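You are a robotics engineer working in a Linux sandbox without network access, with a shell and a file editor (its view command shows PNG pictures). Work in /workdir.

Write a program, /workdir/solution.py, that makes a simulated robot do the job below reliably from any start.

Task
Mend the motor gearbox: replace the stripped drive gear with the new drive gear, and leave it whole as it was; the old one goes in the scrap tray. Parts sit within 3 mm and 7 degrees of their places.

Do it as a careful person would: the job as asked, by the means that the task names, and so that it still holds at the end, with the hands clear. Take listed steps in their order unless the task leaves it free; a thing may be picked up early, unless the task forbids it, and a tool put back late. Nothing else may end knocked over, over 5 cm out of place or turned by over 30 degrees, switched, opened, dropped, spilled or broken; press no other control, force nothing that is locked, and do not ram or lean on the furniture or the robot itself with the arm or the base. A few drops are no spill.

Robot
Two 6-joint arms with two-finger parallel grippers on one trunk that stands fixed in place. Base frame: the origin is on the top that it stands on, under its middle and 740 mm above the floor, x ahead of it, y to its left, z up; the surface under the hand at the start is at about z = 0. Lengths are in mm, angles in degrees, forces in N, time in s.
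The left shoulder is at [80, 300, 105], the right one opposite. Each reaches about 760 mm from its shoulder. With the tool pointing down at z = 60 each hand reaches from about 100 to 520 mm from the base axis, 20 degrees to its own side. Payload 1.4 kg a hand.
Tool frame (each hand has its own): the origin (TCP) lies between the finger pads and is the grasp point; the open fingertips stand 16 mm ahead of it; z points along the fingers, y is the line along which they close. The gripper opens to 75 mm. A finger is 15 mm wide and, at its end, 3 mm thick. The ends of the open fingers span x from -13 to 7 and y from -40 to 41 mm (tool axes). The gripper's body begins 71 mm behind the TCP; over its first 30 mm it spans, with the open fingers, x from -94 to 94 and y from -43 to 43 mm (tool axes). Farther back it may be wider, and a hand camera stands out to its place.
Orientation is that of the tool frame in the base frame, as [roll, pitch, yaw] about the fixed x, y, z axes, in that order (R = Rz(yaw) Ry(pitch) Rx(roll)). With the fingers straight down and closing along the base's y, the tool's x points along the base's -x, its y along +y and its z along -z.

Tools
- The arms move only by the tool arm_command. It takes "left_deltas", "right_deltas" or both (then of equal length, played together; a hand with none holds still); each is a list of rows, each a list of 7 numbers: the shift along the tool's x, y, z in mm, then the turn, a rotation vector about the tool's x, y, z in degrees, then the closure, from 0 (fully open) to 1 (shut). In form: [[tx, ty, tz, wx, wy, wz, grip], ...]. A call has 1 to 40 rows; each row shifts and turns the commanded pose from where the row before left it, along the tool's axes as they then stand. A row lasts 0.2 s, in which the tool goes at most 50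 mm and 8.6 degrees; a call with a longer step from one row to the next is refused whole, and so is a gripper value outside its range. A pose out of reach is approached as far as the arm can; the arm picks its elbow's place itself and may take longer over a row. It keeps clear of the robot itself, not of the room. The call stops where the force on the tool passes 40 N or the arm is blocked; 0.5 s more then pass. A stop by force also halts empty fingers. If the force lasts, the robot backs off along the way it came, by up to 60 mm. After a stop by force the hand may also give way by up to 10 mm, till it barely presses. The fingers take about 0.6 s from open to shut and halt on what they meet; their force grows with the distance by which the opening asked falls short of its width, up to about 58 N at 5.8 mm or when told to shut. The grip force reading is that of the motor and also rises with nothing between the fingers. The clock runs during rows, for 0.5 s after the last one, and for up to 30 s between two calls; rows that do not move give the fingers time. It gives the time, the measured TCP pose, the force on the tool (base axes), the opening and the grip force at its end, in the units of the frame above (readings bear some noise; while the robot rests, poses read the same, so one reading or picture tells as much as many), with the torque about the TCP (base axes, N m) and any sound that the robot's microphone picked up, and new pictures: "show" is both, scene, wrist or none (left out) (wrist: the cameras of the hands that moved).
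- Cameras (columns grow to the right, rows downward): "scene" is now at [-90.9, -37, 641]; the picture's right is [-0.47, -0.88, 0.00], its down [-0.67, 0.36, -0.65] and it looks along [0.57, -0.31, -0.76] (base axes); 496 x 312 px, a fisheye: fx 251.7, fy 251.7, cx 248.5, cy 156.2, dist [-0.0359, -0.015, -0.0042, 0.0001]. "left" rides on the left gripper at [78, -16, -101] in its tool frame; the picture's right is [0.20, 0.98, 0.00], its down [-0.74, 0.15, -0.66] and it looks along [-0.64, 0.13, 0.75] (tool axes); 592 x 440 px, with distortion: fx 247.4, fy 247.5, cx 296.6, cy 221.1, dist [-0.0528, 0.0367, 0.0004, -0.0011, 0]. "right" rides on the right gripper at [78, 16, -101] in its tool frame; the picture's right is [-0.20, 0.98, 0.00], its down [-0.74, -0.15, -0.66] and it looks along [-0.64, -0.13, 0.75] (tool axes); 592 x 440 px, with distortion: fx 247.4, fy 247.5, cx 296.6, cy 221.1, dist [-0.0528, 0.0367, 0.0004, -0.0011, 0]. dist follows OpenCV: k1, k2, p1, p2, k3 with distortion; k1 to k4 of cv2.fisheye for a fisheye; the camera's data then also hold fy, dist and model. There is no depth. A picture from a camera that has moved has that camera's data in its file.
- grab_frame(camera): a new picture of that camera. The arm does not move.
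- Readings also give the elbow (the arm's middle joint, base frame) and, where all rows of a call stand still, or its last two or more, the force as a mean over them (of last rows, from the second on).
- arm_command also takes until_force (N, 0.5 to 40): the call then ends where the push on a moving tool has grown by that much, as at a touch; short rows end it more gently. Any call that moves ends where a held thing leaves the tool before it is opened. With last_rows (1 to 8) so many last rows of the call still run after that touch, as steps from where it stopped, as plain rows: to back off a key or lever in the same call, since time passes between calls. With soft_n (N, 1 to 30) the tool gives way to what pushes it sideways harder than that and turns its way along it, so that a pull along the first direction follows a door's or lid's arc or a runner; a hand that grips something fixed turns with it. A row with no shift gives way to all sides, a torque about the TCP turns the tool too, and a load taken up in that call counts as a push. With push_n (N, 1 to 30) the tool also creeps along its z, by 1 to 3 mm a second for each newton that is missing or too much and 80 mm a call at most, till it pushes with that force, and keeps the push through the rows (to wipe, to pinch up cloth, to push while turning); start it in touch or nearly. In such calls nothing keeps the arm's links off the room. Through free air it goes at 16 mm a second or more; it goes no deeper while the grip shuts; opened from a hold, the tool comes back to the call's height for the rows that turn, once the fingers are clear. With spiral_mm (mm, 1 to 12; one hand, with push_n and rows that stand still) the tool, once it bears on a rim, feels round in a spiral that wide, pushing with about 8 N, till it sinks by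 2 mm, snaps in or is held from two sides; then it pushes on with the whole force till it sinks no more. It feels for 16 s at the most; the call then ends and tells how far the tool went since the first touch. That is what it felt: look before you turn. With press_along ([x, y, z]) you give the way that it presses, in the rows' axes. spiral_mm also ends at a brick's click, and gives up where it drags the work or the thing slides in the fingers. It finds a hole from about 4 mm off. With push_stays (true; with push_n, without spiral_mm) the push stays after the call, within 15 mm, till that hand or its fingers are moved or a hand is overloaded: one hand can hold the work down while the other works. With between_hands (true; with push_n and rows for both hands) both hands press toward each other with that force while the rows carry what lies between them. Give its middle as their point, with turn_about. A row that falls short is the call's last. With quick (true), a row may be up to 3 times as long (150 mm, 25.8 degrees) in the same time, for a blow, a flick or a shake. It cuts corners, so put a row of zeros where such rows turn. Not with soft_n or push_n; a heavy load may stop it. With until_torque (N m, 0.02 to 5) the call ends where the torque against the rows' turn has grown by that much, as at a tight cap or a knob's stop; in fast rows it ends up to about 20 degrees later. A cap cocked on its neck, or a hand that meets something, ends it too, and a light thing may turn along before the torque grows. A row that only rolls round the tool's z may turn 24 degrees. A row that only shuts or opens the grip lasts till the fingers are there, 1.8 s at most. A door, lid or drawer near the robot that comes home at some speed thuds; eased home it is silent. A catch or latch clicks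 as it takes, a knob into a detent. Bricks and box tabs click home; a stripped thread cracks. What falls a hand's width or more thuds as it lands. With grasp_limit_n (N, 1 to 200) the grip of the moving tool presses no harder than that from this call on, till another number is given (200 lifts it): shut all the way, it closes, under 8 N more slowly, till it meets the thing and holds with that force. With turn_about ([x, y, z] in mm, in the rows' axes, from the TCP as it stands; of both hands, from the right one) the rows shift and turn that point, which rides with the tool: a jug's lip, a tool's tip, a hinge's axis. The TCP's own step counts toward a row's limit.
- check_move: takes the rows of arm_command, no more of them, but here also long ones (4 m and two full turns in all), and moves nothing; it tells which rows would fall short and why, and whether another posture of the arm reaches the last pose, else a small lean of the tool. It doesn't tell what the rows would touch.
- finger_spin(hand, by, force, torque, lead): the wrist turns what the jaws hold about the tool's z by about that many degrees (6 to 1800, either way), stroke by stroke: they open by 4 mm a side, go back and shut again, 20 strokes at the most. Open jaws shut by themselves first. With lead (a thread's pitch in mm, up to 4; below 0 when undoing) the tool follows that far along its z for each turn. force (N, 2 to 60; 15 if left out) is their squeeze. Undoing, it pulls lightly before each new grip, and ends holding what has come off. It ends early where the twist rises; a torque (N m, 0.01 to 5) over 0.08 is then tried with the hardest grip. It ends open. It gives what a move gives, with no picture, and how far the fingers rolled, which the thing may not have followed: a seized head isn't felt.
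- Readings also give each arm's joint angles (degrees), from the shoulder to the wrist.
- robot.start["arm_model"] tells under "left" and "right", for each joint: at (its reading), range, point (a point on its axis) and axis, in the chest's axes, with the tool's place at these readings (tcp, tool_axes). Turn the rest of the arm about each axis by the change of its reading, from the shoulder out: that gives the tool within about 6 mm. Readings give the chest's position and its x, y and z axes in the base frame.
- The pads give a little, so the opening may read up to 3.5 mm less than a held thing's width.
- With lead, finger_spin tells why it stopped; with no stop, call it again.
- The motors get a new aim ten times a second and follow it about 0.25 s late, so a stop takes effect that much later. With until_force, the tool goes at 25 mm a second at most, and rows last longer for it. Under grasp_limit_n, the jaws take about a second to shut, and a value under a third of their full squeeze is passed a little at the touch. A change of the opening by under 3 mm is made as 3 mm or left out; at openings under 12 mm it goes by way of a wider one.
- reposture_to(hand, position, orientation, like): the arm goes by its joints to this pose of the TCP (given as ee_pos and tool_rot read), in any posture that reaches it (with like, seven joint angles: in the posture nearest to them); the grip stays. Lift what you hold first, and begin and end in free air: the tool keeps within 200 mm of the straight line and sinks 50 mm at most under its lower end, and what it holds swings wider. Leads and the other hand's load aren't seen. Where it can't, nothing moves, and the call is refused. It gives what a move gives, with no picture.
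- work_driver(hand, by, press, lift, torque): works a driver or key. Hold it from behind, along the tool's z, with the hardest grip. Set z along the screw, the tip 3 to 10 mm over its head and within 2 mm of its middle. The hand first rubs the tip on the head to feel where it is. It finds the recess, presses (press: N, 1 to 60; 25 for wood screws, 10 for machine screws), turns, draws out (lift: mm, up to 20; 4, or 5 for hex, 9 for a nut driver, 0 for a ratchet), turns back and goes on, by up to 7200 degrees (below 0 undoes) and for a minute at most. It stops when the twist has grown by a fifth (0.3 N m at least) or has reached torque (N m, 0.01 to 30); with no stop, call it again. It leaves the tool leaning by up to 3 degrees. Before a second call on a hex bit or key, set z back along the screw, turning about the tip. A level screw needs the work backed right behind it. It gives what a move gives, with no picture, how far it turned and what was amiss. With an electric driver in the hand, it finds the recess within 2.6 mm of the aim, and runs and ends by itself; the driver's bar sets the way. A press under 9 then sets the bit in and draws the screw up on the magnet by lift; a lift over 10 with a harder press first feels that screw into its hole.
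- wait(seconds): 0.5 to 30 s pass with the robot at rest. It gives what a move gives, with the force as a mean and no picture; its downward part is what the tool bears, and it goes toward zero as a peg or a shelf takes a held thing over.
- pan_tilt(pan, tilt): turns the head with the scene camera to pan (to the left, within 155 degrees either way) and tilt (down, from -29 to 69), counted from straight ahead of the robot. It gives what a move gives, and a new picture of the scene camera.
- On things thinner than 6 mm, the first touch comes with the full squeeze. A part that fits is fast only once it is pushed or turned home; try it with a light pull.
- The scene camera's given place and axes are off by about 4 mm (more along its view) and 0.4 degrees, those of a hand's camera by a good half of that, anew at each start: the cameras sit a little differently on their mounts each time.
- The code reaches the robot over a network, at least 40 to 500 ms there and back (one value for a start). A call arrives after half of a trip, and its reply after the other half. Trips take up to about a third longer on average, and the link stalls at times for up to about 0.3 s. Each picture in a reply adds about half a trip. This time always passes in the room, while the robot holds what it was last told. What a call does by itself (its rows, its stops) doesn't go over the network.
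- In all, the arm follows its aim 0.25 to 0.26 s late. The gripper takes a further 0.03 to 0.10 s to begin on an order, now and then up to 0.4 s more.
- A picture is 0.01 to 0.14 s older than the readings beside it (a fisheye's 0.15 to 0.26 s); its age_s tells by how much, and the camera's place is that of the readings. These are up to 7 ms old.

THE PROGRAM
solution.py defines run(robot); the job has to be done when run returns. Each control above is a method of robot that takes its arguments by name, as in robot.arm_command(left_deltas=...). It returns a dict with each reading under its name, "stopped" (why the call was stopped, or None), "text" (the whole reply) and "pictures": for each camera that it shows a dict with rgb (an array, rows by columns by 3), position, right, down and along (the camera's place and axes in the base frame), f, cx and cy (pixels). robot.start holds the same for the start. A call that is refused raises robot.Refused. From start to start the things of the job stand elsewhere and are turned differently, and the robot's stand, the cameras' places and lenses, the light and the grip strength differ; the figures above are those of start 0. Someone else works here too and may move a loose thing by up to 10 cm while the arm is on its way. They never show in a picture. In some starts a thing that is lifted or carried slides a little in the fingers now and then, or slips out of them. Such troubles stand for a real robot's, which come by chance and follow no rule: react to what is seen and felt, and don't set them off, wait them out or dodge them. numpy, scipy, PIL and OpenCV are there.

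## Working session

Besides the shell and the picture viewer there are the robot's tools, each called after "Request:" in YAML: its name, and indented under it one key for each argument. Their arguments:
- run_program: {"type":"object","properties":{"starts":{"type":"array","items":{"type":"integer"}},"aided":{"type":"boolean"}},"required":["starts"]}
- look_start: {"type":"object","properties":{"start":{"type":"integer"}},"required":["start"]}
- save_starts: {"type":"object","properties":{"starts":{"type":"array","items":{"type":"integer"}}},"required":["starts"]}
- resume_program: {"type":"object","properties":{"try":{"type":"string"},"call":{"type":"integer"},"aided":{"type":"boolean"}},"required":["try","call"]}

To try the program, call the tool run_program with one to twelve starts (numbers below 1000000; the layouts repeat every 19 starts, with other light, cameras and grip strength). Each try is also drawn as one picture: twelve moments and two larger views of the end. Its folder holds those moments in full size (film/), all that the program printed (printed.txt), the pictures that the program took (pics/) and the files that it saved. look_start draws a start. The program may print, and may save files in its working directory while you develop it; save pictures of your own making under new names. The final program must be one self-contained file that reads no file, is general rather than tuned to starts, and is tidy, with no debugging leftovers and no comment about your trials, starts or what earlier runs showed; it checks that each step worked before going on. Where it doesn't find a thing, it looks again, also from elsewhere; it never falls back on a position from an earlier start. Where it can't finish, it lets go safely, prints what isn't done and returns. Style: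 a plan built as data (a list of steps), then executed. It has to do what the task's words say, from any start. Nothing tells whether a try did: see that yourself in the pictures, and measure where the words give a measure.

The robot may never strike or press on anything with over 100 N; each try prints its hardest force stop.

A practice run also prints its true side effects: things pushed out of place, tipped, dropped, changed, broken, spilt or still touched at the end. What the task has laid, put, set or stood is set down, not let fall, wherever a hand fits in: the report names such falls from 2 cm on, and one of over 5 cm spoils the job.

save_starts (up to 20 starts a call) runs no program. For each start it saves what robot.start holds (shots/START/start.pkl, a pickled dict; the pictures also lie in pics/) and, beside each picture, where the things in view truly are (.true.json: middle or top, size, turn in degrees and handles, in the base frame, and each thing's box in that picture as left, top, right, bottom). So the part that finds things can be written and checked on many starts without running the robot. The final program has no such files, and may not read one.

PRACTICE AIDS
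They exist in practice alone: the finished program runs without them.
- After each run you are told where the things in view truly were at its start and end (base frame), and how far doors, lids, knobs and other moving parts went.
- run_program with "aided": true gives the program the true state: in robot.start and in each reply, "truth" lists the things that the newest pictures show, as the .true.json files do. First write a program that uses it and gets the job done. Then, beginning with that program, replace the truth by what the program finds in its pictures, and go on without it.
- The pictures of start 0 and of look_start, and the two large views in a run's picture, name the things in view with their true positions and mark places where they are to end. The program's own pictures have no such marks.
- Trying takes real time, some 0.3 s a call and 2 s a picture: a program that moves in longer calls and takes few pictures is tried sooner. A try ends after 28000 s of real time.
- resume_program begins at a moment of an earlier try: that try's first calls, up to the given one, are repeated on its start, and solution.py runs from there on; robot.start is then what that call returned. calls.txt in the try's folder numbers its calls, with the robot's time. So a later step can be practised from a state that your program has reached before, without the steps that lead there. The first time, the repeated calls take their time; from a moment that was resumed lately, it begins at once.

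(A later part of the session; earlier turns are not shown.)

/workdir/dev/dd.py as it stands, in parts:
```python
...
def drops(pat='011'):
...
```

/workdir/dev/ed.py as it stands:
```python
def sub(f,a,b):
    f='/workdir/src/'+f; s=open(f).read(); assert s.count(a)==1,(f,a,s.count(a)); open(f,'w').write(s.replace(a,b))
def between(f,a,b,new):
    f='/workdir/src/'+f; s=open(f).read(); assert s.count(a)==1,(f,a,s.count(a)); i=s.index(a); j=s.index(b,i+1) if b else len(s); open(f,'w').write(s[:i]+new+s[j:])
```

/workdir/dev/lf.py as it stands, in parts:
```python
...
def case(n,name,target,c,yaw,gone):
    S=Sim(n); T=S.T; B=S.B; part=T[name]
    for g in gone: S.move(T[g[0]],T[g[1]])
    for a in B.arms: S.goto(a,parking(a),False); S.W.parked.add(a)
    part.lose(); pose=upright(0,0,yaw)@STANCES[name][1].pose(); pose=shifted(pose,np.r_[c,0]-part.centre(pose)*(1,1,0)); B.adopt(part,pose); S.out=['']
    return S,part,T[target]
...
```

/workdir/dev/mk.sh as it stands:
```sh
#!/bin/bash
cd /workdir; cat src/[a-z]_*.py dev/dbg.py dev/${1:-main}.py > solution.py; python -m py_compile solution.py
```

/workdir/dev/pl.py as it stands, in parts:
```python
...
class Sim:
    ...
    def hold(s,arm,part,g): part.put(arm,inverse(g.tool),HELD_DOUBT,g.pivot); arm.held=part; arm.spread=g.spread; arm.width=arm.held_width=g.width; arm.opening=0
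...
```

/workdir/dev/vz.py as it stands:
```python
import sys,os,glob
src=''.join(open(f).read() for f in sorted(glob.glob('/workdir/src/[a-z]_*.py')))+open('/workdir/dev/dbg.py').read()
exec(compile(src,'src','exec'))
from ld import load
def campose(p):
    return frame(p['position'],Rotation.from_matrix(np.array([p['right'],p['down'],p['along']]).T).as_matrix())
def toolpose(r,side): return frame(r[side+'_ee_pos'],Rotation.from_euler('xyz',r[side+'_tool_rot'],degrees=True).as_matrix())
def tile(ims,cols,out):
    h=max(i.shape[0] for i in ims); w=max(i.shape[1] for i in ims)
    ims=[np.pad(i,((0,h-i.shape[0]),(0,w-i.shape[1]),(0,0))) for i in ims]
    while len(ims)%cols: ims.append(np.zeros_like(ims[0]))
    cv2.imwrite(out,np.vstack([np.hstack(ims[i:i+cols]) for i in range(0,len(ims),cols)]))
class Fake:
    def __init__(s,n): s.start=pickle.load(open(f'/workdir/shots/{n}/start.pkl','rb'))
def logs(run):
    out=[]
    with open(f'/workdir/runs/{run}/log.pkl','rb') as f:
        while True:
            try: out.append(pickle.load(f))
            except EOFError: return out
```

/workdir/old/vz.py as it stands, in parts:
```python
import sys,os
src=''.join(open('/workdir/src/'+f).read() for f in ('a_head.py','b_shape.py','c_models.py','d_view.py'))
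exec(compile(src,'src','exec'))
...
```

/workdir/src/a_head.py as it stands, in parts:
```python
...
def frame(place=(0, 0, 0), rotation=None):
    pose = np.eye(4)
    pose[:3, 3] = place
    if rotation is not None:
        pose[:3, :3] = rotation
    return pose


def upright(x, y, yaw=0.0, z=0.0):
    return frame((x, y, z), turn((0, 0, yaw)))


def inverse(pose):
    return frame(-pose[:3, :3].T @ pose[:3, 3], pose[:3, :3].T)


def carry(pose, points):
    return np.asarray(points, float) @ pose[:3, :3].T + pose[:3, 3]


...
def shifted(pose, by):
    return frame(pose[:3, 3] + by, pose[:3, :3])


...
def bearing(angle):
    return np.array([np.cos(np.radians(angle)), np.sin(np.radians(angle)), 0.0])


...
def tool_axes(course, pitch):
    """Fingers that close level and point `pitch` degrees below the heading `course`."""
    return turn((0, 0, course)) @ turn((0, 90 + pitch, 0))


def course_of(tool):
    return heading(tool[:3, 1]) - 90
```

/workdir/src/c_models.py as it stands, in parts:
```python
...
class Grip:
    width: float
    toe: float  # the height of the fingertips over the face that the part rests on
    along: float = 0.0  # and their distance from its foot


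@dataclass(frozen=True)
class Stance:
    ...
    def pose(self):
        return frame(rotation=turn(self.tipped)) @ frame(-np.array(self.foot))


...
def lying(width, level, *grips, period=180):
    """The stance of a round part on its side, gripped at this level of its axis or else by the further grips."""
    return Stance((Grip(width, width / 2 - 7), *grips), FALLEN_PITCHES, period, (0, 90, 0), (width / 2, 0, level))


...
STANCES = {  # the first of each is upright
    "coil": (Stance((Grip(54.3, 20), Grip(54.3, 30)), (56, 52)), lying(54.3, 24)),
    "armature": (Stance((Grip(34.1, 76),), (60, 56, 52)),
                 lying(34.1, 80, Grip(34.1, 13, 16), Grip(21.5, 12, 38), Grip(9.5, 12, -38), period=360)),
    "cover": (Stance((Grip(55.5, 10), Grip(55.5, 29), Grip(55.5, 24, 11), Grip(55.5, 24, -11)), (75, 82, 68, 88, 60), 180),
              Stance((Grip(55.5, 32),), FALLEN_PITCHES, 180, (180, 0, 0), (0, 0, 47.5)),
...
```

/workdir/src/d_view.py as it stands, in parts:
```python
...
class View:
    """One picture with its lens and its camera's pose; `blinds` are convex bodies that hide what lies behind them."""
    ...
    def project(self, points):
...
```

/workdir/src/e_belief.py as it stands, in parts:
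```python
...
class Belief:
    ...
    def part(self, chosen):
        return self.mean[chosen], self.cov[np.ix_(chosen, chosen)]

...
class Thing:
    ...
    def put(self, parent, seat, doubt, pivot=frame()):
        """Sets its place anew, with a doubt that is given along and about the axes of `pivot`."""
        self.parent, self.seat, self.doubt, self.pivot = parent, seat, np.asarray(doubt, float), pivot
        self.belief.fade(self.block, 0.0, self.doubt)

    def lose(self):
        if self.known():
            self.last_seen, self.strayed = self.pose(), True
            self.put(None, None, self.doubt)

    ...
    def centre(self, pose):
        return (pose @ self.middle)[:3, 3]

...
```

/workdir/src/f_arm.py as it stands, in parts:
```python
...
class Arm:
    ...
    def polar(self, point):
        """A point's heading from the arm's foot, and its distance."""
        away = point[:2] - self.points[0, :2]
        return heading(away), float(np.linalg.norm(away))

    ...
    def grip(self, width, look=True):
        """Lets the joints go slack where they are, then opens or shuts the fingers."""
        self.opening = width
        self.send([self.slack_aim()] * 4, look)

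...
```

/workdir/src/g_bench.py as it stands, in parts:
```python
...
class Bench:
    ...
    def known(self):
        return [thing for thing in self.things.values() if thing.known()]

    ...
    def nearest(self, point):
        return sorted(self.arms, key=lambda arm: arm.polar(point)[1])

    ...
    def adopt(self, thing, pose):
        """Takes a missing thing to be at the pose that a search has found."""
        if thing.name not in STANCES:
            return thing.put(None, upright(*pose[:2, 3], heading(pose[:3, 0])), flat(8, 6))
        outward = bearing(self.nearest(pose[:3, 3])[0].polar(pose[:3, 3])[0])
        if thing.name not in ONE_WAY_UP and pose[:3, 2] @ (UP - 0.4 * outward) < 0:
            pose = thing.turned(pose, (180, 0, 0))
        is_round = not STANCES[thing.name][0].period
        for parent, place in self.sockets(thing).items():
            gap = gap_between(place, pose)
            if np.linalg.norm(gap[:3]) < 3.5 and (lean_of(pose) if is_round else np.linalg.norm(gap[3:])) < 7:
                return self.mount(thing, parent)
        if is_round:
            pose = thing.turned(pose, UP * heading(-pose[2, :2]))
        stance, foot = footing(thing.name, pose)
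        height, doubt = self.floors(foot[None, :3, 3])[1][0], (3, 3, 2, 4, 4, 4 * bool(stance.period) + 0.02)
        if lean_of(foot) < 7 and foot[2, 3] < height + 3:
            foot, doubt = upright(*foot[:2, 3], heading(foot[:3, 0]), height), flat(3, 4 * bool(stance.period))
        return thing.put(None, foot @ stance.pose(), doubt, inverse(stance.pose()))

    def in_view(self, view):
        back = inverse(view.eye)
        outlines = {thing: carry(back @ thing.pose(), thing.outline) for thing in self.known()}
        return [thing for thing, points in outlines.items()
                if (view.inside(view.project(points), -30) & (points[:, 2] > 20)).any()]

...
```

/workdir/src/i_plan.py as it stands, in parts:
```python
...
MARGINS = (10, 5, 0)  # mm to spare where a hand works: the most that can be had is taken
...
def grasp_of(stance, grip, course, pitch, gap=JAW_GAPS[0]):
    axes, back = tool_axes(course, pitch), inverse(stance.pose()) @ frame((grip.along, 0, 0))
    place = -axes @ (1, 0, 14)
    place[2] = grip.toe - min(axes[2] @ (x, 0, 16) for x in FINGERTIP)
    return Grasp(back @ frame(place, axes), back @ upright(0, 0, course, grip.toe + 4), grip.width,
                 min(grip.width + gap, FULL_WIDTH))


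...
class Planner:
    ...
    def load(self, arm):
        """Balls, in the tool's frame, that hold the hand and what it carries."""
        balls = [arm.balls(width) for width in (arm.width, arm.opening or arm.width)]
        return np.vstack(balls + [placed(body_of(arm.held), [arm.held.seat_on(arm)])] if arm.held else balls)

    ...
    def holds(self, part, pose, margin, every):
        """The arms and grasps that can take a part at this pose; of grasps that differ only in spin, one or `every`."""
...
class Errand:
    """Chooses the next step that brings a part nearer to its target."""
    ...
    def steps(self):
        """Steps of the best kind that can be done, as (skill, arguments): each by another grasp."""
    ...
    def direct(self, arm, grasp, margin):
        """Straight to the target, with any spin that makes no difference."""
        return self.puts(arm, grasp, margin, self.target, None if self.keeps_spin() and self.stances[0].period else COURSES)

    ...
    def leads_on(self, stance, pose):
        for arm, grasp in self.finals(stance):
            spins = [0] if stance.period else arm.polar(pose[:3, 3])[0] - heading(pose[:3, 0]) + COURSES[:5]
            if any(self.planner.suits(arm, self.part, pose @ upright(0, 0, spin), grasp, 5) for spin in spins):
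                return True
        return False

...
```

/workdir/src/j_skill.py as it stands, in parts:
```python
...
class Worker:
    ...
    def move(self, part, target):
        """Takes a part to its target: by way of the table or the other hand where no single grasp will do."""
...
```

View /tmp/m.png

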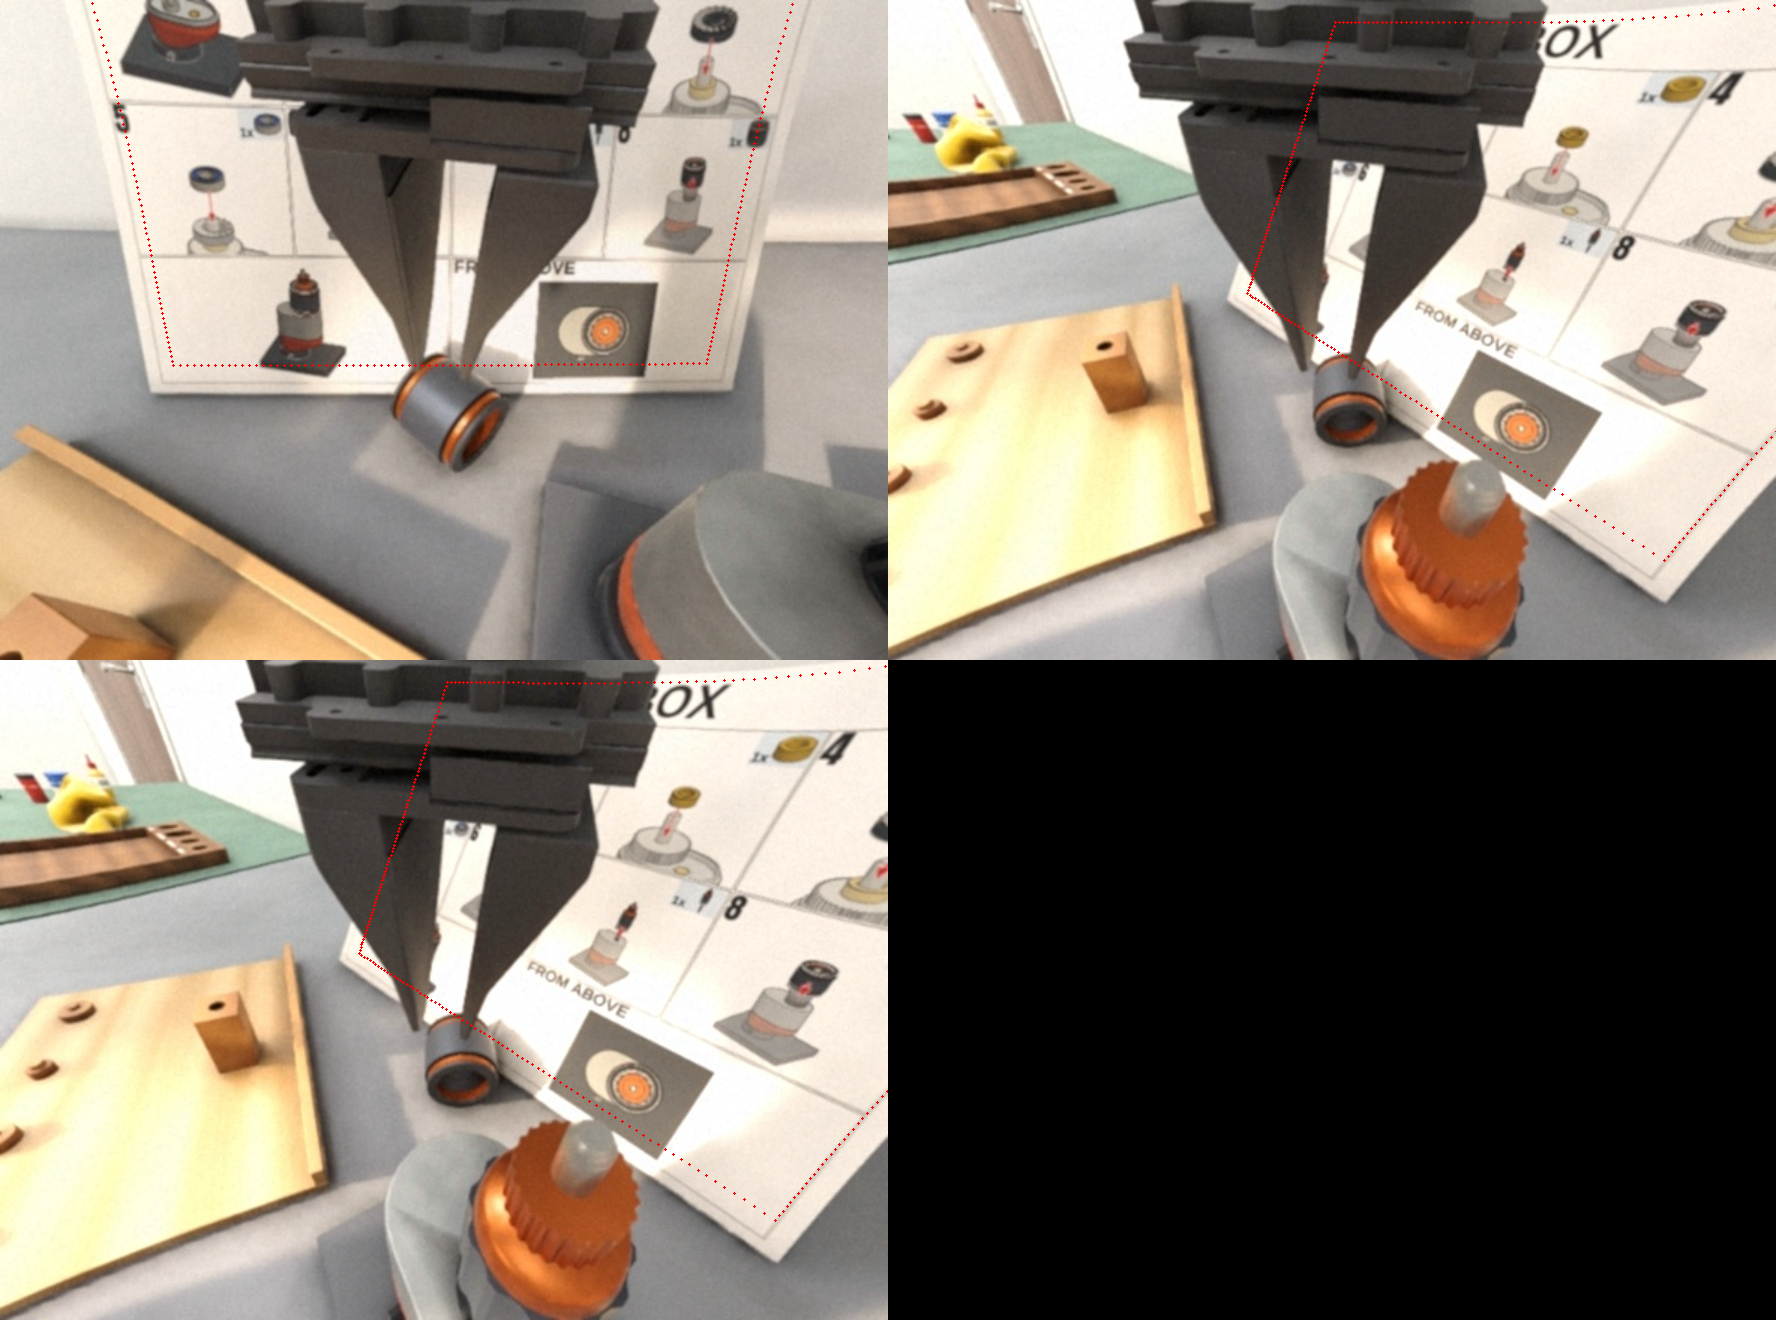

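```bash
cd /workdir/dev; OMP_NUM_THREADS=1 python - <<'E'
from pl import *
from scipy.optimize import least_squares
L={d['n']:d for t,d in logs('017_start32') if t=='look'}
def ray(d,px):
    pic=dict(d['pic']); pic['rgb']=cv2.imdecode(pic['rgb'],1); v=View(pic,d['eye'])
    r=least_squares(lambda q:v.project(np.r_[q,1]*100)-px,[0,0]).x
    return d['eye'][:3,3],d['eye'][:3,:3]@np.r_[r,1]
def un(x,y): return np.array([591-(x+.5)/1.5+.5,439-(y+.5)/1.5+.5])
e=L[29]['truth']['gearbox leaflet']; P=inverse(upright(*e['centre'][:2],e['yaw']))
for n,pts in ((29,[(152,394),(733,391)]),(30,[(1228-888,299),(1665-888,602)])):
    for p in pts:
        o,r=ray(L[n],un(*p)); print(n,carry(P,o-r*o[2]/r[2]).round())
# points on the side edges: intersect with the planes x=+-210
for p in [(128,270),(108,150),(82,30),(757,270),(778,150),(808,30)]:
    o,r=ray(L[29],un(*p)); o=carry(P,o); r=P[:3,:3]@r; x=210*np.sign(r[0]); print((o+r*(x-o[0])/r[0]).round())
print(L[29]['things']['easel'][0][:2,3],e)
E
```

```text
29 [-213.  -95.    0.]
29 [218. -96.   0.]
30 [-217.  -92.    0.]
30 [214. -95.   0.]
[-210.  -54.   79.]
[-210.  -15.  139.]
[-210.   17.  191.]
[210. -57.  83.]
[210. -15. 147.]
[210.  18. 201.]
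[474.76 204.57] {'name': 'gearbox leaflet', 'centre': [595.0, 210.0, 133.0], 'size': [420.0, 193.0, 265.0], 'yaw': -89.0, 'tilt': 0, 'foot_top_z': [0.0, 265.0]}
```

```bash
cd /workdir; export OMP_NUM_THREADS=1; cat > /tmp/e.py <<'E'
import sys; sys.path.insert(0,'/workdir/dev')
from ed import *
sub('g_bench.py','''    def in_view(self, view):''','''    def shove_easel(self, part):
        """The light easel slides back from a part that rolls against it, and from the fingers that take that part."""
        easel, leaflet = self.things["easel"], self.things["leaflet"]
        if easel.known():
            local = carry(inverse(leaflet.pose()) @ part.pose(), part.outline)
            depth = 14 - local[np.abs(local[:, 0]) < easel.radius, 2].min(initial=np.inf)
            if 0 < depth < 50:
                easel.put(None, easel.pose() @ frame((0, 1.1 * depth, 0)), easel.doubt)

    def in_view(self, view):''')
sub('g_bench.py','''        return thing.put(None, foot @ stance.pose(), doubt, inverse(stance.pose()))
''','''        thing.put(None, foot @ stance.pose(), doubt, inverse(stance.pose()))
        return self.shove_easel(thing)
''')
E
python /tmp/e.py; cd dev; cat >> lf.py <<'E'
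    try: S.move(part,target)
    except Mishap as m: S.out.append('FAIL '+str(m))
    print(S.out)
E
python lf.py | grep -v ^Grip
```

```text
[498.   346.    17.05] [532.7  188.68] 97.0
['', 'armat L440/-91/p50>L291/-106/p140 z199']
[467.   208.    27.15] [509.76 208.83] -136.0
['', 'FAIL no way coil']
```

```bash
cd /workdir/dev; export OMP_NUM_THREADS=1; python lf.py | tail -10;  python - <<'E'
from lf import *
S,part,target=case(13,'coil','board',(467,208),44,[])
for m in MARGINS: print(m,[(a.side,round(course_of(part.pose()@g.tool)),g.tool[2,2].round(2)) for a,g in S.P.holds(part,part.pose(),m,True)])
print(S.T['case'].pose()[:2,3])
E
```

```text
[467.   208.    27.15] [509.76 208.83] -136.0
Grip(width=54.3, toe=20.15, along=0.0) 75 [(-126, 2, 18, False), (54, -14, 18, True)]
Grip(width=54.3, toe=20.15, along=0.0) 60 [(-126, -27, 18, False), (54, -31, 18, True)]
Grip(width=54.3, toe=20.15, along=0.0) 90 [(-126, 6, 17, False), (54, -16, 17, True)]
Grip(width=54.3, toe=20.15, along=0.0) 50 [(-126, -26, 18, False), (54, -35, 18, True)]
Grip(width=54.3, toe=20.15, along=0.0) 44 [(-126, -26, 18, False), (54, -37, 18, True)]
Grip(width=54.3, toe=20.15, along=0.0) 105 [(-126, -17, 17, True), (54, -23, 17, False)]
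Grip(width=54.3, toe=20.15, along=0.0) 36 [(-126, -22, 2, False), (54, -38, 2, True)]
Grip(width=54.3, toe=20.15, along=0.0) 30 [(-126, -32, -14, False), (54, -49, -14, True)]
['', 'FAIL no way coil']
10 []
5 []
0 []
[360. 108.]
```

```bash
cd /workdir; export OMP_NUM_THREADS=1; cat > /tmp/e.py <<'E'
import sys; sys.path.insert(0,'/workdir/dev')
from ed import *
sub('c_models.py','''    along: float = 0.0  # and their distance from its foot
''','''    along: float = 0.0  # and their distance from its foot
    course: float = 0.0  # degrees between the fingers' course and the part's length
''')
sub('c_models.py','lying(54.3, 24)),','lying(54.3, 26, Grip(52, 37, course=90))),')
sub('i_plan.py','''    axes, back = tool_axes(course, pitch), inverse''','''    course += grip.course
    axes, back = tool_axes(course, pitch), inverse''')
E
python /tmp/e.py; cd dev; python lf.py | grep -v ^Grip
```

```text
[498.   346.    17.05] [532.7  188.68] 97.0
['', 'armat L440/-91/p50>L291/-106/p140 z199']
[467.   208.    27.15] [509.76 208.83] -136.0
['', 'coil L415/-33/p75 (4s)>L332/-90/p75 z283 VIA table DUMP90 (3s)', 'coil L329/0/p75 (8s)>L332/108/p75 z86 VIA table DUMP90 (3s)', 'coil L331/-72/p75 (5s)>L332/108/p75 z91 VIA table DUMP90 (4s)', 'coil L331/-72/p75 (5s)>L332/108/p75 z91 VIA table DUMP90 (3s)', 'coil L331/-72/p75 (5s)>L332/108/p75 z91 VIA table DUMP90 (3s)', 'FAIL loop coil']
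```

```bash
cd /workdir/dev; export OMP_NUM_THREADS=1; python - <<'E'
from lf import *
S,part,target=case(13,'coil','board',(330,-20),180,[])
for c,yaw in (((400,300),180),((330,-20),130),((300,0),180)):
  pose=upright(0,0,yaw)@STANCES['coil'][1].pose(); pose=shifted(pose,np.r_[c,0]-part.centre(pose)*(1,1,0)); part.lose(); S.B.adopt(part,pose)
  E=Errand(S.P,part,target)
  print([(a.side,g.tool[2,2].round(2)) for a,g in E.finals(STANCES['coil'][1])])
  for m in MARGINS: print(m,[(a.side,round(course_of(part.pose()@g.tool)),float(g.tool[2,2].round(2)),any(E.direct(a,g,m))) for a,g in S.P.holds(part,part.pose(),m,True)])
S,part,target=case(13,'coil','board',(467,208),44,[])
for i in range(3):
  E=Errand(S.P,part,target); sk,arm,p,g=next(E.steps()); S.hold(arm,part,g); sk,arm,to,seat=next(Errand(S.P,part,target).steps()); arm.held=None
  print(part.centre(seat).round(),seat[:3,2].round(2),E.leads_on(STANCES['coil'][1],seat)); part.lose(); S.B.adopt(part,seat); print(part.pose()[:3,2].round(2),E.leads_on(STANCES['coil'][1],part.pose()))
E
```

```text
[('left', np.float64(-0.72))]
10 [('left', -90, -0.0, False), ('left', 90, -0.0, False), ('left', -90, -0.0, False), ('left', 90, -0.0, False), ('left', -90, -0.0, False)]
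5 [('left', -90, -0.0, False), ('left', 90, -0.0, False), ('left', -90, -0.0, False), ('left', 90, -0.0, False), ('left', -90, -0.0, False), ('left', 90, -0.0, False), ('left', 90, -0.0, False), ('left', -90, -0.0, False)]
0 [('left', -90, -0.0, False), ('left', 90, -0.0, False), ('left', -90, -0.0, False), ('left', 90, -0.0, False), ('left', -90, -0.0, False), ('left', 90, -0.0, False), ('left', -90, -0.0, False), ('left', 90, -0.0, False), ('left', -90, 0.0, False), ('left', 90, -0.0, False), ('left', -90, -0.0, False)]
[('left', np.float64(-0.72))]
10 [('right', -50, 0.26, False), ('right', -230, -0.26, False), ('left', -50, 0.26, False), ('right', -230, -0.5, False), ('left', -50, 0.5, False), ('right', -50, 0.0, False), ('right', -230, -0.64, False), ('right', -50, -0.26, False), ('left', -140, -0.0, False), ('right', 40, -0.0, False), ('left', -140, -0.0, False), ('right', 40, -0.0, False), ('right', 40, 0.0, False), ('left', -140, -0.0, False)]
5 [('right', -50, 0.26, False), ('right', -230, -0.26, False), ('left', -50, 0.26, False), ('right', -50, 0.5, False), ('right', -230, -0.5, False), ('left', -50, 0.5, False), ('right', -50, 0.0, False), ('right', -230, -0.0, False), ('right', -230, -0.64, False), ('left', -50, 0.64, False), ('right', -230, -0.72, False), ('left', -50, 0.72, False), ('right', -50, -0.26, False), ('right', 40, -0.0, False), ('left', 40, -0.0, False), ('left', -140, -0.0, False), ('right', 40, -0.0, False), ('left', 40, -0.0, False), ('left', -140, -0.0, False), ('left', -140, -0.0, False), ('right', 40, -0.0, False), ('right', 40, 0.0, False), ('left', -140, -0.0, False)]
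0 [('right', -50, 0.26, False), ('right', -230, -0.26, False), ('left', -50, 0.26, False), ('right', -50, 0.5, False), ('right', -230, -0.5, False), ('left', -50, 0.5, False), ('right', -50, 0.0, False), ('right', -230, -0.0, False), ('left', -50, 0.0, False), ('right', -50, 0.64, False), ('right', -230, -0.64, False), ('left', -50, 0.64, False), ('right', -230, -0.72, False), ('left', -50, 0.72, False), ('right', -50, -0.26, False), ('right', -230, 0.26, False), ('right', 40, -0.0, False), ('left', 40, -0.0, False), ('left', -140, -0.0, False), ('right', 40, -0.0, False), ('left', 40, -0.0, False), ('left', -140, -0.0, False), ('right', 40, -0.0, False), ('left', 40, -0.0, False), ('left', -140, -0.0, False), ('right', 40, -0.0, False), ('left', 40, -0.0, False), ('left', -140, -0.0, False), ('right', 40, 0.0, False), ('left', 40, 0.0, False), ('left', -140, -0.0, False)]
[('left', np.float64(-0.72))]
10 [('left', 0, -0.5, False), ('right', 0, -0.5, False), ('left', 0, -0.64, False), ('right', 0, -0.64, False), ('left', 0, -0.72, True), ('right', 0, -0.72, False), ('left', -90, -0.0, False), ('left', -90, -0.0, False), ('right', 90, -0.0, False), ('left', -90, -0.0, False), ('right', 90, -0.0, False), ('right', 90, -0.0, False)]
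5 [('left', 0, -0.26, False), ('right', 0, -0.26, False), ('left', 0, -0.5, False), ('right', 0, -0.5, False), ('left', 0, -0.64, False), ('right', 0, -0.64, False), ('left', 0, -0.72, True), ('right', 0, -0.72, False), ('left', -90, -0.0, False), ('left', -90, -0.0, False), ('right', 90, -0.0, False), ('left', -90, -0.0, False), ('right', 90, -0.0, False), ('right', 90, -0.0, False)]
0 [('left', 0, -0.26, False), ('right', 0, -0.26, False), ('left', 0, -0.5, False), ('right', 0, -0.5, False), ('left', 0, -0.0, False), ('right', 0, -0.0, False), ('left', 0, -0.64, False), ('right', 0, -0.64, False), ('left', 0, -0.72, True), ('right', 0, -0.72, False), ('left', 0, 0.26, False), ('right', 0, 0.26, False), ('left', -90, -0.0, False), ('right', 90, -0.0, False), ('left', -90, -0.0, False), ('right', 90, -0.0, False), ('left', -90, -0.0, False), ('right', 90, -0.0, False), ('right', 90, -0.0, False)]
[202.   0.  27.] [-0.43  0.9   0.  ] True
[ 0.43 -0.9   0.  ] False
[202.   0.  27.] [0.73 0.69 0.  ] True
[-0.73 -0.69  0.  ] False
[202.   0.  27.] [0.73 0.69 0.  ] True
[-0.73 -0.69  0.  ] False
```

```bash
cd /workdir; export OMP_NUM_THREADS=1; cat > /tmp/e.py <<'E'
import sys; sys.path.insert(0,'/workdir/dev')
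from ed import *
sub('g_bench.py','''        outward = bearing(self.nearest(pose[:3, 3])[0].polar(pose[:3, 3])[0])
''','''        fitter = self.nearest(self.things["case"].pose()[:3, 3])[0]
        outward = bearing(fitter.polar(pose[:3, 3])[0])
''')
E
python /tmp/e.py; cd dev; python lf.py | grep -v ^Grip; ls /tmp/drops.pkl /tmp/tp0.pkl; python -c "
import pickle,collections
D=pickle.load(open('/tmp/drops.pkl','rb')); print(len(D),collections.Counter(d['start'] for d in D))"
```

```text
[498.   346.    17.05] [532.7  188.68] 97.0
['', 'armat L440/-91/p50>L291/-106/p140 z199']
[467.   208.    27.15] [509.76 208.83] -136.0
['', 'coil L415/-33/p75 (5s)>L332/-90/p75 z283 VIA table DUMP90 (4s)', 'coil L322/0/p44>L287/88/p134 z279']
/tmp/drops.pkl
/tmp/tp0.pkl
90 Counter({1: 8, 2: 8, 3: 8, 4: 8, 5: 8, 7: 8, 8: 8, 9: 8, 13: 8, 15: 8, 0: 7, 6: 3})
```

```bash
cd /workdir; dev/mk.sh
```

```text
(no output)
```

Request:
run_program:
  starts: [36,37,38,39,40,41,42,43,44,45,46,47]
  aided: true

```text
start 36: the program ran to its end; ended at 793 s after 201 calls; force stops 0; side effects: none; picture: runs/019_start36/film.png
truly, at the start (base frame, mm): drill gear case middle [364.0, 176.0, 51.0], turned -57.0 degrees; drive gear middle [327.0, 1.0, 22.0], turned -105.0 degrees; armature middle [371.0, 165.0, 125.0], turned -57.0 degrees; field coil middle [371.0, 165.0, 136.0], turned -57.0 degrees; gear cover middle [364.0, 176.0, 86.0], turned -57.0 degrees; scrap top [294.0, -156.0, 4.0], turned -107.0 degrees; gearbox leaflet middle [560.0, 175.0, 133.0], turned -90.0 degrees; scrap tray middle [294.0, -156.0, 14.0], turned -107.0 degrees; strip-down board middle [254.0, 431.0, 33.0], turned -86.0 degrees; spares board middle [332.0, 0.0, 13.0], turned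 -105.0 degrees
truly, at the end (base frame, mm): drill gear case middle [364.0, 176.0, 51.0], turned -57.0 degrees; armature middle [371.0, 165.0, 125.0], turned -57.0 degrees; field coil middle [370.0, 165.0, 136.0], turned -51.0 degrees; gear cover middle [364.0, 176.0, 86.0], turned -57.0 degrees; stripped drive gear middle [294.0, -157.0, 9.0], turned -99.0 degrees; scrap top [294.0, -156.0, 4.0], turned -107.0 degrees; strip-down board middle [254.0, 431.0, 33.0], turned -86.0 degrees; scrap tray middle [294.0, -156.0, 14.0], turned -107.0 degrees; spares board middle [332.0, 0.0, 13.0], turned -105.0 degrees
#47 heard: pop
#165 heard: snap
Done.
calls 201 time 793.0 cpu 334

start 37: the program ran to its end; ended at 744 s after 198 calls; force stops 0; side effects: none; picture: runs/019_start37/film.png
truly, at the start (base frame, mm): drill gear case middle [254.0, 136.0, 51.0], turned -85.0 degrees; drive gear middle [325.0, -56.0, 22.0], turned -94.0 degrees; armature middle [255.0, 123.0, 125.0], turned -85.0 degrees; field coil middle [255.0, 123.0, 136.0], turned -85.0 degrees; gear cover middle [254.0, 136.0, 86.0], turned -85.0 degrees; scrap top [349.0, -231.0, 4.0], turned -104.0 degrees; scrap tray middle [349.0, -231.0, 14.0], turned -104.0 degrees; strip-down board middle [355.0, 428.0, 33.0], turned -98.0 degrees; spares board middle [330.0, -56.0, 13.0], turned -94.0 degrees; gearbox leaflet middle [613.0, 113.0, 133.0], turned -90.0 degrees
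truly, at the end (base frame, mm): drill gear case middle [254.0, 136.0, 51.0], turned -85.0 degrees; armature middle [255.0, 123.0, 125.0], turned -86.0 degrees; field coil middle [255.0, 123.0, 136.0], turned -85.0 degrees; gear cover middle [254.0, 136.0, 86.0], turned -86.0 degrees; stripped drive gear middle [349.0, -231.0, 9.0], turned -137.0 degrees; scrap top [349.0, -231.0, 4.0], turned -104.0 degrees; scrap tray middle [349.0, -231.0, 14.0], turned -104.0 degrees; strip-down board middle [355.0, 428.0, 33.0], turned -98.0 degrees; spares board middle [330.0, -56.0, 13.0], turned -94.0 degrees
#46 heard: pop
#161 heard: snap
Done.
calls 198 time 743.9 cpu 277

start 38: the program ran to its end; ended at 835 s after 215 calls; force stops 0; side effects: none; picture: runs/019_start38/film.png
truly, at the start (base frame, mm): drill gear case middle [366.0, 107.0, 51.0], turned -71.0 degrees; drive gear middle [340.0, -53.0, 22.0], turned -100.0 degrees; armature middle [370.0, 95.0, 125.0], turned -71.0 degrees; field coil middle [370.0, 95.0, 136.0], turned -71.0 degrees; gear cover middle [366.0, 107.0, 86.0], turned -71.0 degrees; scrap top [268.0, -213.0, 4.0], turned -56.0 degrees; scrap tray middle [268.0, -213.0, 14.0], turned -56.0 degrees; strip-down board middle [238.0, 415.0, 33.0], turned -88.0 degrees; gearbox leaflet middle [565.0, 123.0, 133.0], turned -90.0 degrees; spares board middle [345.0, -54.0, 13.0], turned -100.0 degrees
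truly, at the end (base frame, mm): drill gear case middle [366.0, 107.0, 51.0], turned -71.0 degrees; armature middle [370.0, 95.0, 125.0], turned -72.0 degrees; field coil middle [370.0, 94.0, 136.0], turned -71.0 degrees; gear cover middle [366.0, 107.0, 86.0], turned -70.0 degrees; stripped drive gear middle [267.0, -213.0, 9.0], turned -117.0 degrees; scrap top [268.0, -213.0, 4.0], turned -56.0 degrees; strip-down board middle [238.0, 415.0, 33.0], turned -88.0 degrees; scrap tray middle [268.0, -213.0, 14.0], turned -56.0 degrees; spares board middle [344.0, -53.0, 13.0], turned -101.0 degrees
#48 heard: pop
#175 heard: snap
Done.
calls 215 time 834.9 cpu 310

start 39: the program ran to its end; ended at 883 s after 238 calls; force stops 0; side effects: none; picture: runs/019_start39/film.png
truly, at the start (base frame, mm): drill gear case middle [379.0, 113.0, 51.0], turned -67.0 degrees; drive gear middle [327.0, -53.0, 22.0], turned -81.0 degrees; armature middle [384.0, 101.0, 125.0], turned -67.0 degrees; field coil middle [384.0, 101.0, 136.0], turned -67.0 degrees; gear cover middle [379.0, 113.0, 86.0], turned -67.0 degrees; scrap top [344.0, -209.0, 4.0], turned -79.0 degrees; scrap tray middle [344.0, -209.0, 14.0], turned -79.0 degrees; strip-down board middle [300.0, 397.0, 33.0], turned -74.0 degrees; gearbox leaflet middle [594.0, 190.0, 133.0], turned -93.0 degrees; spares board middle [332.0, -53.0, 13.0], turned -81.0 degrees
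truly, at the end (base frame, mm): drill gear case middle [379.0, 113.0, 51.0], turned -67.0 degrees; armature middle [384.0, 100.0, 125.0], turned -67.0 degrees; field coil middle [384.0, 100.0, 136.0], turned -67.0 degrees; gear cover middle [379.0, 113.0, 86.0], turned -67.0 degrees; stripped drive gear middle [342.0, -208.0, 9.0], turned -101.0 degrees; scrap top [344.0, -209.0, 4.0], turned -79.0 degrees; scrap tray middle [344.0, -209.0, 14.0], turned -79.0 degrees; strip-down board middle [300.0, 397.0, 33.0], turned -74.0 degrees; spares board middle [332.0, -52.0, 13.0], turned -81.0 degrees
#50 heard: pop
#114 take left new gear - the new gear slipped from the fingers
move new gear to case: the new gear slipped from the fingers
#118 find new gear (array([330., -52.,  22.]), 'lean 0', 'yaw -81', 'spares')
#197 heard: snap
Done.
calls 238 time 883.3 cpu 394

start 40: the program ran to its end; ended at 816 s after 205 calls; force stops 0; side effects: none; picture: runs/019_start40/film.png
truly, at the start (base frame, mm): drill gear case middle [225.0, 62.0, 51.0], turned -57.0 degrees; drive gear middle [372.0, -99.0, 22.0], turned -99.0 degrees; armature middle [232.0, 51.0, 125.0], turned -57.0 degrees; field coil middle [232.0, 51.0, 136.0], turned -57.0 degrees; gear cover middle [225.0, 62.0, 86.0], turned -57.0 degrees; scrap top [316.0, -274.0, 4.0], turned -126.0 degrees; scrap tray middle [316.0, -274.0, 14.0], turned -126.0 degrees; strip-down board middle [273.0, 369.0, 33.0], turned -81.0 degrees; spares board middle [377.0, -100.0, 13.0], turned -99.0 degrees; gearbox leaflet middle [552.0, 49.0, 133.0], turned -87.0 degrees
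truly, at the end (base frame, mm): drill gear case middle [225.0, 62.0, 51.0], turned -57.0 degrees; armature middle [232.0, 51.0, 125.0], turned -57.0 degrees; field coil middle [232.0, 51.0, 136.0], turned -56.0 degrees; gear cover middle [225.0, 62.0, 86.0], turned -56.0 degrees; stripped drive gear middle [315.0, -274.0, 9.0], turned -118.0 degrees; scrap top [316.0, -274.0, 4.0], turned -126.0 degrees; scrap tray middle [316.0, -274.0, 14.0], turned -126.0 degrees; strip-down board middle [273.0, 369.0, 33.0], turned -81.0 degrees; spares board middle [377.0, -100.0, 13.0], turned -99.0 degrees
#49 heard: pop
#168 heard: snap
Done.
calls 205 time 815.7 cpu 272

start 41: the program ran to its end; ended at 810 s after 212 calls; force stops 0; side effects: none; picture: runs/019_start41/film.png
truly, at the start (base frame, mm): drill gear case middle [369.0, 160.0, 51.0], turned -58.0 degrees; drive gear middle [374.0, 6.0, 22.0], turned -89.0 degrees; armature middle [376.0, 149.0, 125.0], turned -58.0 degrees; field coil middle [376.0, 149.0, 136.0], turned -58.0 degrees; gear cover middle [369.0, 160.0, 86.0], turned -58.0 degrees; scrap top [388.0, -164.0, 4.0], turned -91.0 degrees; scrap tray middle [388.0, -164.0, 14.0], turned -91.0 degrees; strip-down board middle [253.0, 426.0, 33.0], turned -86.0 degrees; gearbox leaflet middle [571.0, 126.0, 133.0], turned -91.0 degrees; spares board middle [379.0, 6.0, 13.0], turned -89.0 degrees
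truly, at the end (base frame, mm): drill gear case middle [369.0, 160.0, 51.0], turned -58.0 degrees; armature middle [376.0, 150.0, 125.0], turned -58.0 degrees; field coil middle [375.0, 150.0, 136.0], turned -58.0 degrees; gear cover middle [369.0, 160.0, 86.0], turned -58.0 degrees; stripped drive gear middle [388.0, -165.0, 9.0], turned -90.0 degrees; scrap top [388.0, -164.0, 4.0], turned -91.0 degrees; strip-down board middle [253.0, 426.0, 33.0], turned -86.0 degrees; scrap tray middle [388.0, -164.0, 14.0], turned -91.0 degrees; spares board middle [379.0, 6.0, 13.0], turned -89.0 degrees
#46 heard: pop
#81 put left board - the spacer is not where it was
move spacer to board: the spacer is not where it was
#83 find spacer (array([244., 442.,  13.]), 'lean 0', 'yaw -124', None)
#174 heard: snap
Done.
calls 212 time 810.2 cpu 341

start 42: the program ran to its end; ended at 855 s after 218 calls; force stops 0; side effects: none; picture: runs/019_start42/film.png
truly, at the start (base frame, mm): drill gear case middle [260.0, 101.0, 51.0], turned -61.0 degrees; drive gear middle [357.0, -56.0, 22.0], turned -87.0 degrees; armature middle [266.0, 89.0, 125.0], turned -61.0 degrees; field coil middle [266.0, 89.0, 136.0], turned -61.0 degrees; gear cover middle [260.0, 101.0, 86.0], turned -61.0 degrees; scrap top [379.0, -206.0, 4.0], turned -99.0 degrees; scrap tray middle [379.0, -206.0, 14.0], turned -99.0 degrees; strip-down board middle [341.0, 404.0, 33.0], turned -88.0 degrees; gearbox leaflet middle [592.0, 110.0, 133.0], turned -94.0 degrees; spares board middle [362.0, -56.0, 13.0], turned -87.0 degrees
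truly, at the end (base frame, mm): drill gear case middle [260.0, 101.0, 51.0], turned -61.0 degrees; armature middle [266.0, 89.0, 125.0], turned -62.0 degrees; field coil middle [266.0, 89.0, 136.0], turned -66.0 degrees; gear cover middle [260.0, 101.0, 86.0], turned -61.0 degrees; stripped drive gear middle [375.0, -206.0, 9.0], turned -107.0 degrees; scrap top [379.0, -206.0, 4.0], turned -99.0 degrees; scrap tray middle [379.0, -206.0, 14.0], turned -99.0 degrees; strip-down board middle [341.0, 404.0, 33.0], turned -88.0 degrees; spares board middle [362.0, -55.0, 13.0], turned -88.0 degrees
#48 heard: pop
#74 put left board - the ratchet slipped from the fingers
move ratchet to board: the ratchet slipped from the fingers
#78 find ratchet (array([432., 211.,   4.]), 'lean 0', 'yaw 56', None)
#182 heard: snap
Done.
calls 218 time 855.2 cpu 374

start 43: the program ran to its end; ended at 958 s after 227 calls; force stops 0; side effects: none; picture: runs/019_start43/film.png
truly, at the start (base frame, mm): drill gear case middle [340.0, 111.0, 51.0], turned -107.0 degrees; drive gear middle [331.0, -65.0, 22.0], turned -93.0 degrees; armature middle [336.0, 99.0, 125.0], turned -107.0 degrees; field coil middle [336.0, 99.0, 136.0], turned -107.0 degrees; gear cover middle [340.0, 111.0, 86.0], turned -107.0 degrees; scrap top [318.0, -229.0, 4.0], turned -80.0 degrees; scrap tray middle [318.0, -229.0, 14.0], turned -80.0 degrees; strip-down board middle [280.0, 402.0, 33.0], turned -105.0 degrees; spares board middle [336.0, -65.0, 13.0], turned -93.0 degrees; gearbox leaflet middle [561.0, 51.0, 133.0], turned -90.0 degrees
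truly, at the end (base frame, mm): drill gear case middle [340.0, 111.0, 51.0], turned -107.0 degrees; armature middle [336.0, 99.0, 125.0], turned -107.0 degrees; field coil middle [334.0, 99.0, 136.0], turned -107.0 degrees; gear cover middle [340.0, 111.0, 86.0], turned -106.0 degrees; stripped drive gear middle [312.0, -229.0, 9.0], turned -142.0 degrees; scrap top [319.0, -229.0, 4.0], turned -80.0 degrees; scrap tray middle [319.0, -229.0, 14.0], turned -80.0 degrees; strip-down board middle [280.0, 402.0, 33.0], turned -105.0 degrees; spares board middle [336.0, -65.0, 13.0], turned -93.0 degrees
#53 heard: pop
#67 put left board - the bearing slipped from the fingers
move bearing to board: the bearing slipped from the fingers
#70 find bearing (array([319., 277.,  13.]), 'lean 0', 'yaw -63', None)
#188 heard: snap
Done.
calls 227 time 958.3 cpu 442

start 44: the program ran to its end; ended at 894 s after 210 calls; force stops 0; side effects: none; picture: runs/019_start44/film.png
truly, at the start (base frame, mm): drill gear case middle [278.0, 66.0, 51.0], turned -125.0 degrees; drive gear middle [370.0, -102.0, 22.0], turned -69.0 degrees; armature middle [270.0, 55.0, 125.0], turned -125.0 degrees; field coil middle [270.0, 55.0, 136.0], turned -125.0 degrees; gear cover middle [278.0, 66.0, 86.0], turned -125.0 degrees; scrap top [316.0, -258.0, 4.0], turned -97.0 degrees; scrap tray middle [316.0, -258.0, 14.0], turned -97.0 degrees; strip-down board middle [330.0, 383.0, 33.0], turned -106.0 degrees; spares board middle [374.0, -101.0, 13.0], turned -69.0 degrees; gearbox leaflet middle [602.0, 75.0, 133.0], turned -91.0 degrees
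truly, at the end (base frame, mm): drill gear case middle [278.0, 66.0, 51.0], turned -125.0 degrees; armature middle [270.0, 56.0, 125.0], turned -125.0 degrees; field coil middle [271.0, 56.0, 136.0], turned -125.0 degrees; gear cover middle [278.0, 66.0, 86.0], turned -124.0 degrees; stripped drive gear middle [310.0, -256.0, 9.0], turned -173.0 degrees; scrap top [316.0, -258.0, 4.0], turned -97.0 degrees; scrap tray middle [316.0, -258.0, 14.0], turned -97.0 degrees; strip-down board middle [330.0, 383.0, 33.0], turned -106.0 degrees; spares board middle [374.0, -101.0, 13.0], turned -69.0 degrees
#46 heard: pop
#171 heard: snap
Done.
calls 210 time 893.5 cpu 393

start 45: the program ran to its end; ended at 809 s after 200 calls; force stops 0; side effects: none; picture: runs/019_start45/film.png
truly, at the start (base frame, mm): drill gear case middle [236.0, 152.0, 51.0], turned -105.0 degrees; drive gear middle [388.0, -52.0, 22.0], turned -106.0 degrees; armature middle [233.0, 139.0, 125.0], turned -105.0 degrees; field coil middle [233.0, 139.0, 136.0], turned -105.0 degrees; gear cover middle [236.0, 152.0, 86.0], turned -105.0 degrees; scrap top [335.0, -196.0, 4.0], turned -87.0 degrees; scrap tray middle [335.0, -196.0, 14.0], turned -87.0 degrees; strip-down board middle [302.0, 417.0, 33.0], turned -68.0 degrees; gearbox leaflet middle [596.0, 183.0, 133.0], turned -94.0 degrees; spares board middle [393.0, -53.0, 13.0], turned -106.0 degrees
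truly, at the end (base frame, mm): drill gear case middle [236.0, 152.0, 51.0], turned -105.0 degrees; armature middle [232.0, 139.0, 125.0], turned -106.0 degrees; field coil middle [232.0, 140.0, 136.0], turned -106.0 degrees; gear cover middle [236.0, 152.0, 86.0], turned -106.0 degrees; stripped drive gear middle [336.0, -197.0, 9.0], turned -141.0 degrees; scrap top [335.0, -196.0, 4.0], turned -87.0 degrees; strip-down board middle [302.0, 417.0, 33.0], turned -68.0 degrees; scrap tray middle [335.0, -196.0, 14.0], turned -87.0 degrees; spares board middle [393.0, -52.0, 13.0], turned -106.0 degrees
#44 heard: pop
#99 take left new gear - the new gear slipped from the fingers
move new gear to case: the new gear slipped from the fingers
#103 find new gear (array([386., -50.,  22.]), 'lean 0', 'yaw -106', 'spares')
#164 heard: snap
Done.
calls 200 time 809.2 cpu 304

start 46: the program ran to its end; ended at 1031 s after 243 calls; force stops 0; side effects: none; picture: runs/019_start46/film.png
truly, at the start (base frame, mm): drill gear case middle [316.0, 153.0, 51.0], turned -107.0 degrees; drive gear middle [274.0, -7.0, 22.0], turned -87.0 degrees; armature middle [312.0, 140.0, 125.0], turned -107.0 degrees; field coil middle [312.0, 140.0, 136.0], turned -107.0 degrees; gear cover middle [316.0, 153.0, 86.0], turned -107.0 degrees; scrap top [280.0, -172.0, 4.0], turned -89.0 degrees; strip-down board middle [311.0, 412.0, 33.0], turned -91.0 degrees; scrap tray middle [280.0, -172.0, 14.0], turned -89.0 degrees; gearbox leaflet middle [556.0, 96.0, 133.0], turned -93.0 degrees; spares board middle [279.0, -7.0, 13.0], turned -87.0 degrees
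truly, at the end (base frame, mm): drill gear case middle [316.0, 153.0, 51.0], turned -107.0 degrees; armature middle [312.0, 140.0, 125.0], turned -107.0 degrees; field coil middle [312.0, 141.0, 136.0], turned -104.0 degrees; gear cover middle [316.0, 153.0, 86.0], turned -106.0 degrees; stripped drive gear middle [279.0, -174.0, 9.0], turned 178.0 degrees; scrap top [280.0, -172.0, 4.0], turned -89.0 degrees; strip-down board middle [311.0, 412.0, 33.0], turned -91.0 degrees; scrap tray middle [280.0, -172.0, 14.0], turned -89.0 degrees; spares board middle [279.0, -7.0, 13.0], turned -87.0 degrees
#49 heard: pop
#89 put left tray - the left hand halted: out of reach
move old gear to tray: the left hand halted: out of reach
#94 put left (None, array([188.,   0.,   0.]), 0)
#99 put left tray - the left hand halted: out of reach
move old gear to tray: the left hand halted: out of reach
#104 put left (None, array([188.,   0.,   0.]), 0)
#199 heard: snap
Done.
calls 243 time 1030.4 cpu 403

start 47: the program ran to its end; ended at 735 s after 198 calls; force stops 0; side effects: none; picture: runs/019_start47/film.png
truly, at the start (base frame, mm): drill gear case middle [287.0, 115.0, 51.0], turned -116.0 degrees; drive gear middle [338.0, -41.0, 22.0], turned -89.0 degrees; armature middle [281.0, 104.0, 125.0], turned -116.0 degrees; field coil middle [281.0, 104.0, 136.0], turned -116.0 degrees; gear cover middle [287.0, 115.0, 86.0], turned -116.0 degrees; scrap top [410.0, -209.0, 4.0], turned -96.0 degrees; scrap tray middle [410.0, -209.0, 14.0], turned -96.0 degrees; strip-down board middle [270.0, 414.0, 33.0], turned -96.0 degrees; gearbox leaflet middle [572.0, 127.0, 133.0], turned -96.0 degrees; spares board middle [343.0, -41.0, 13.0], turned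 -89.0 degrees
truly, at the end (base frame, mm): drill gear case middle [287.0, 115.0, 51.0], turned -116.0 degrees; armature middle [281.0, 104.0, 125.0], turned -115.0 degrees; field coil middle [281.0, 104.0, 136.0], turned -116.0 degrees; gear cover middle [287.0, 115.0, 86.0], turned -116.0 degrees; stripped drive gear middle [408.0, -209.0, 9.0], turned -162.0 degrees; scrap top [410.0, -209.0, 4.0], turned -96.0 degrees; strip-down board middle [270.0, 414.0, 33.0], turned -96.0 degrees; scrap tray middle [410.0, -209.0, 14.0], turned -96.0 degrees; spares board middle [343.0, -41.0, 13.0], turned -89.0 degrees
#49 heard: pop
#163 heard: snap
Done.
calls 198 time 735.2 cpu 290
```

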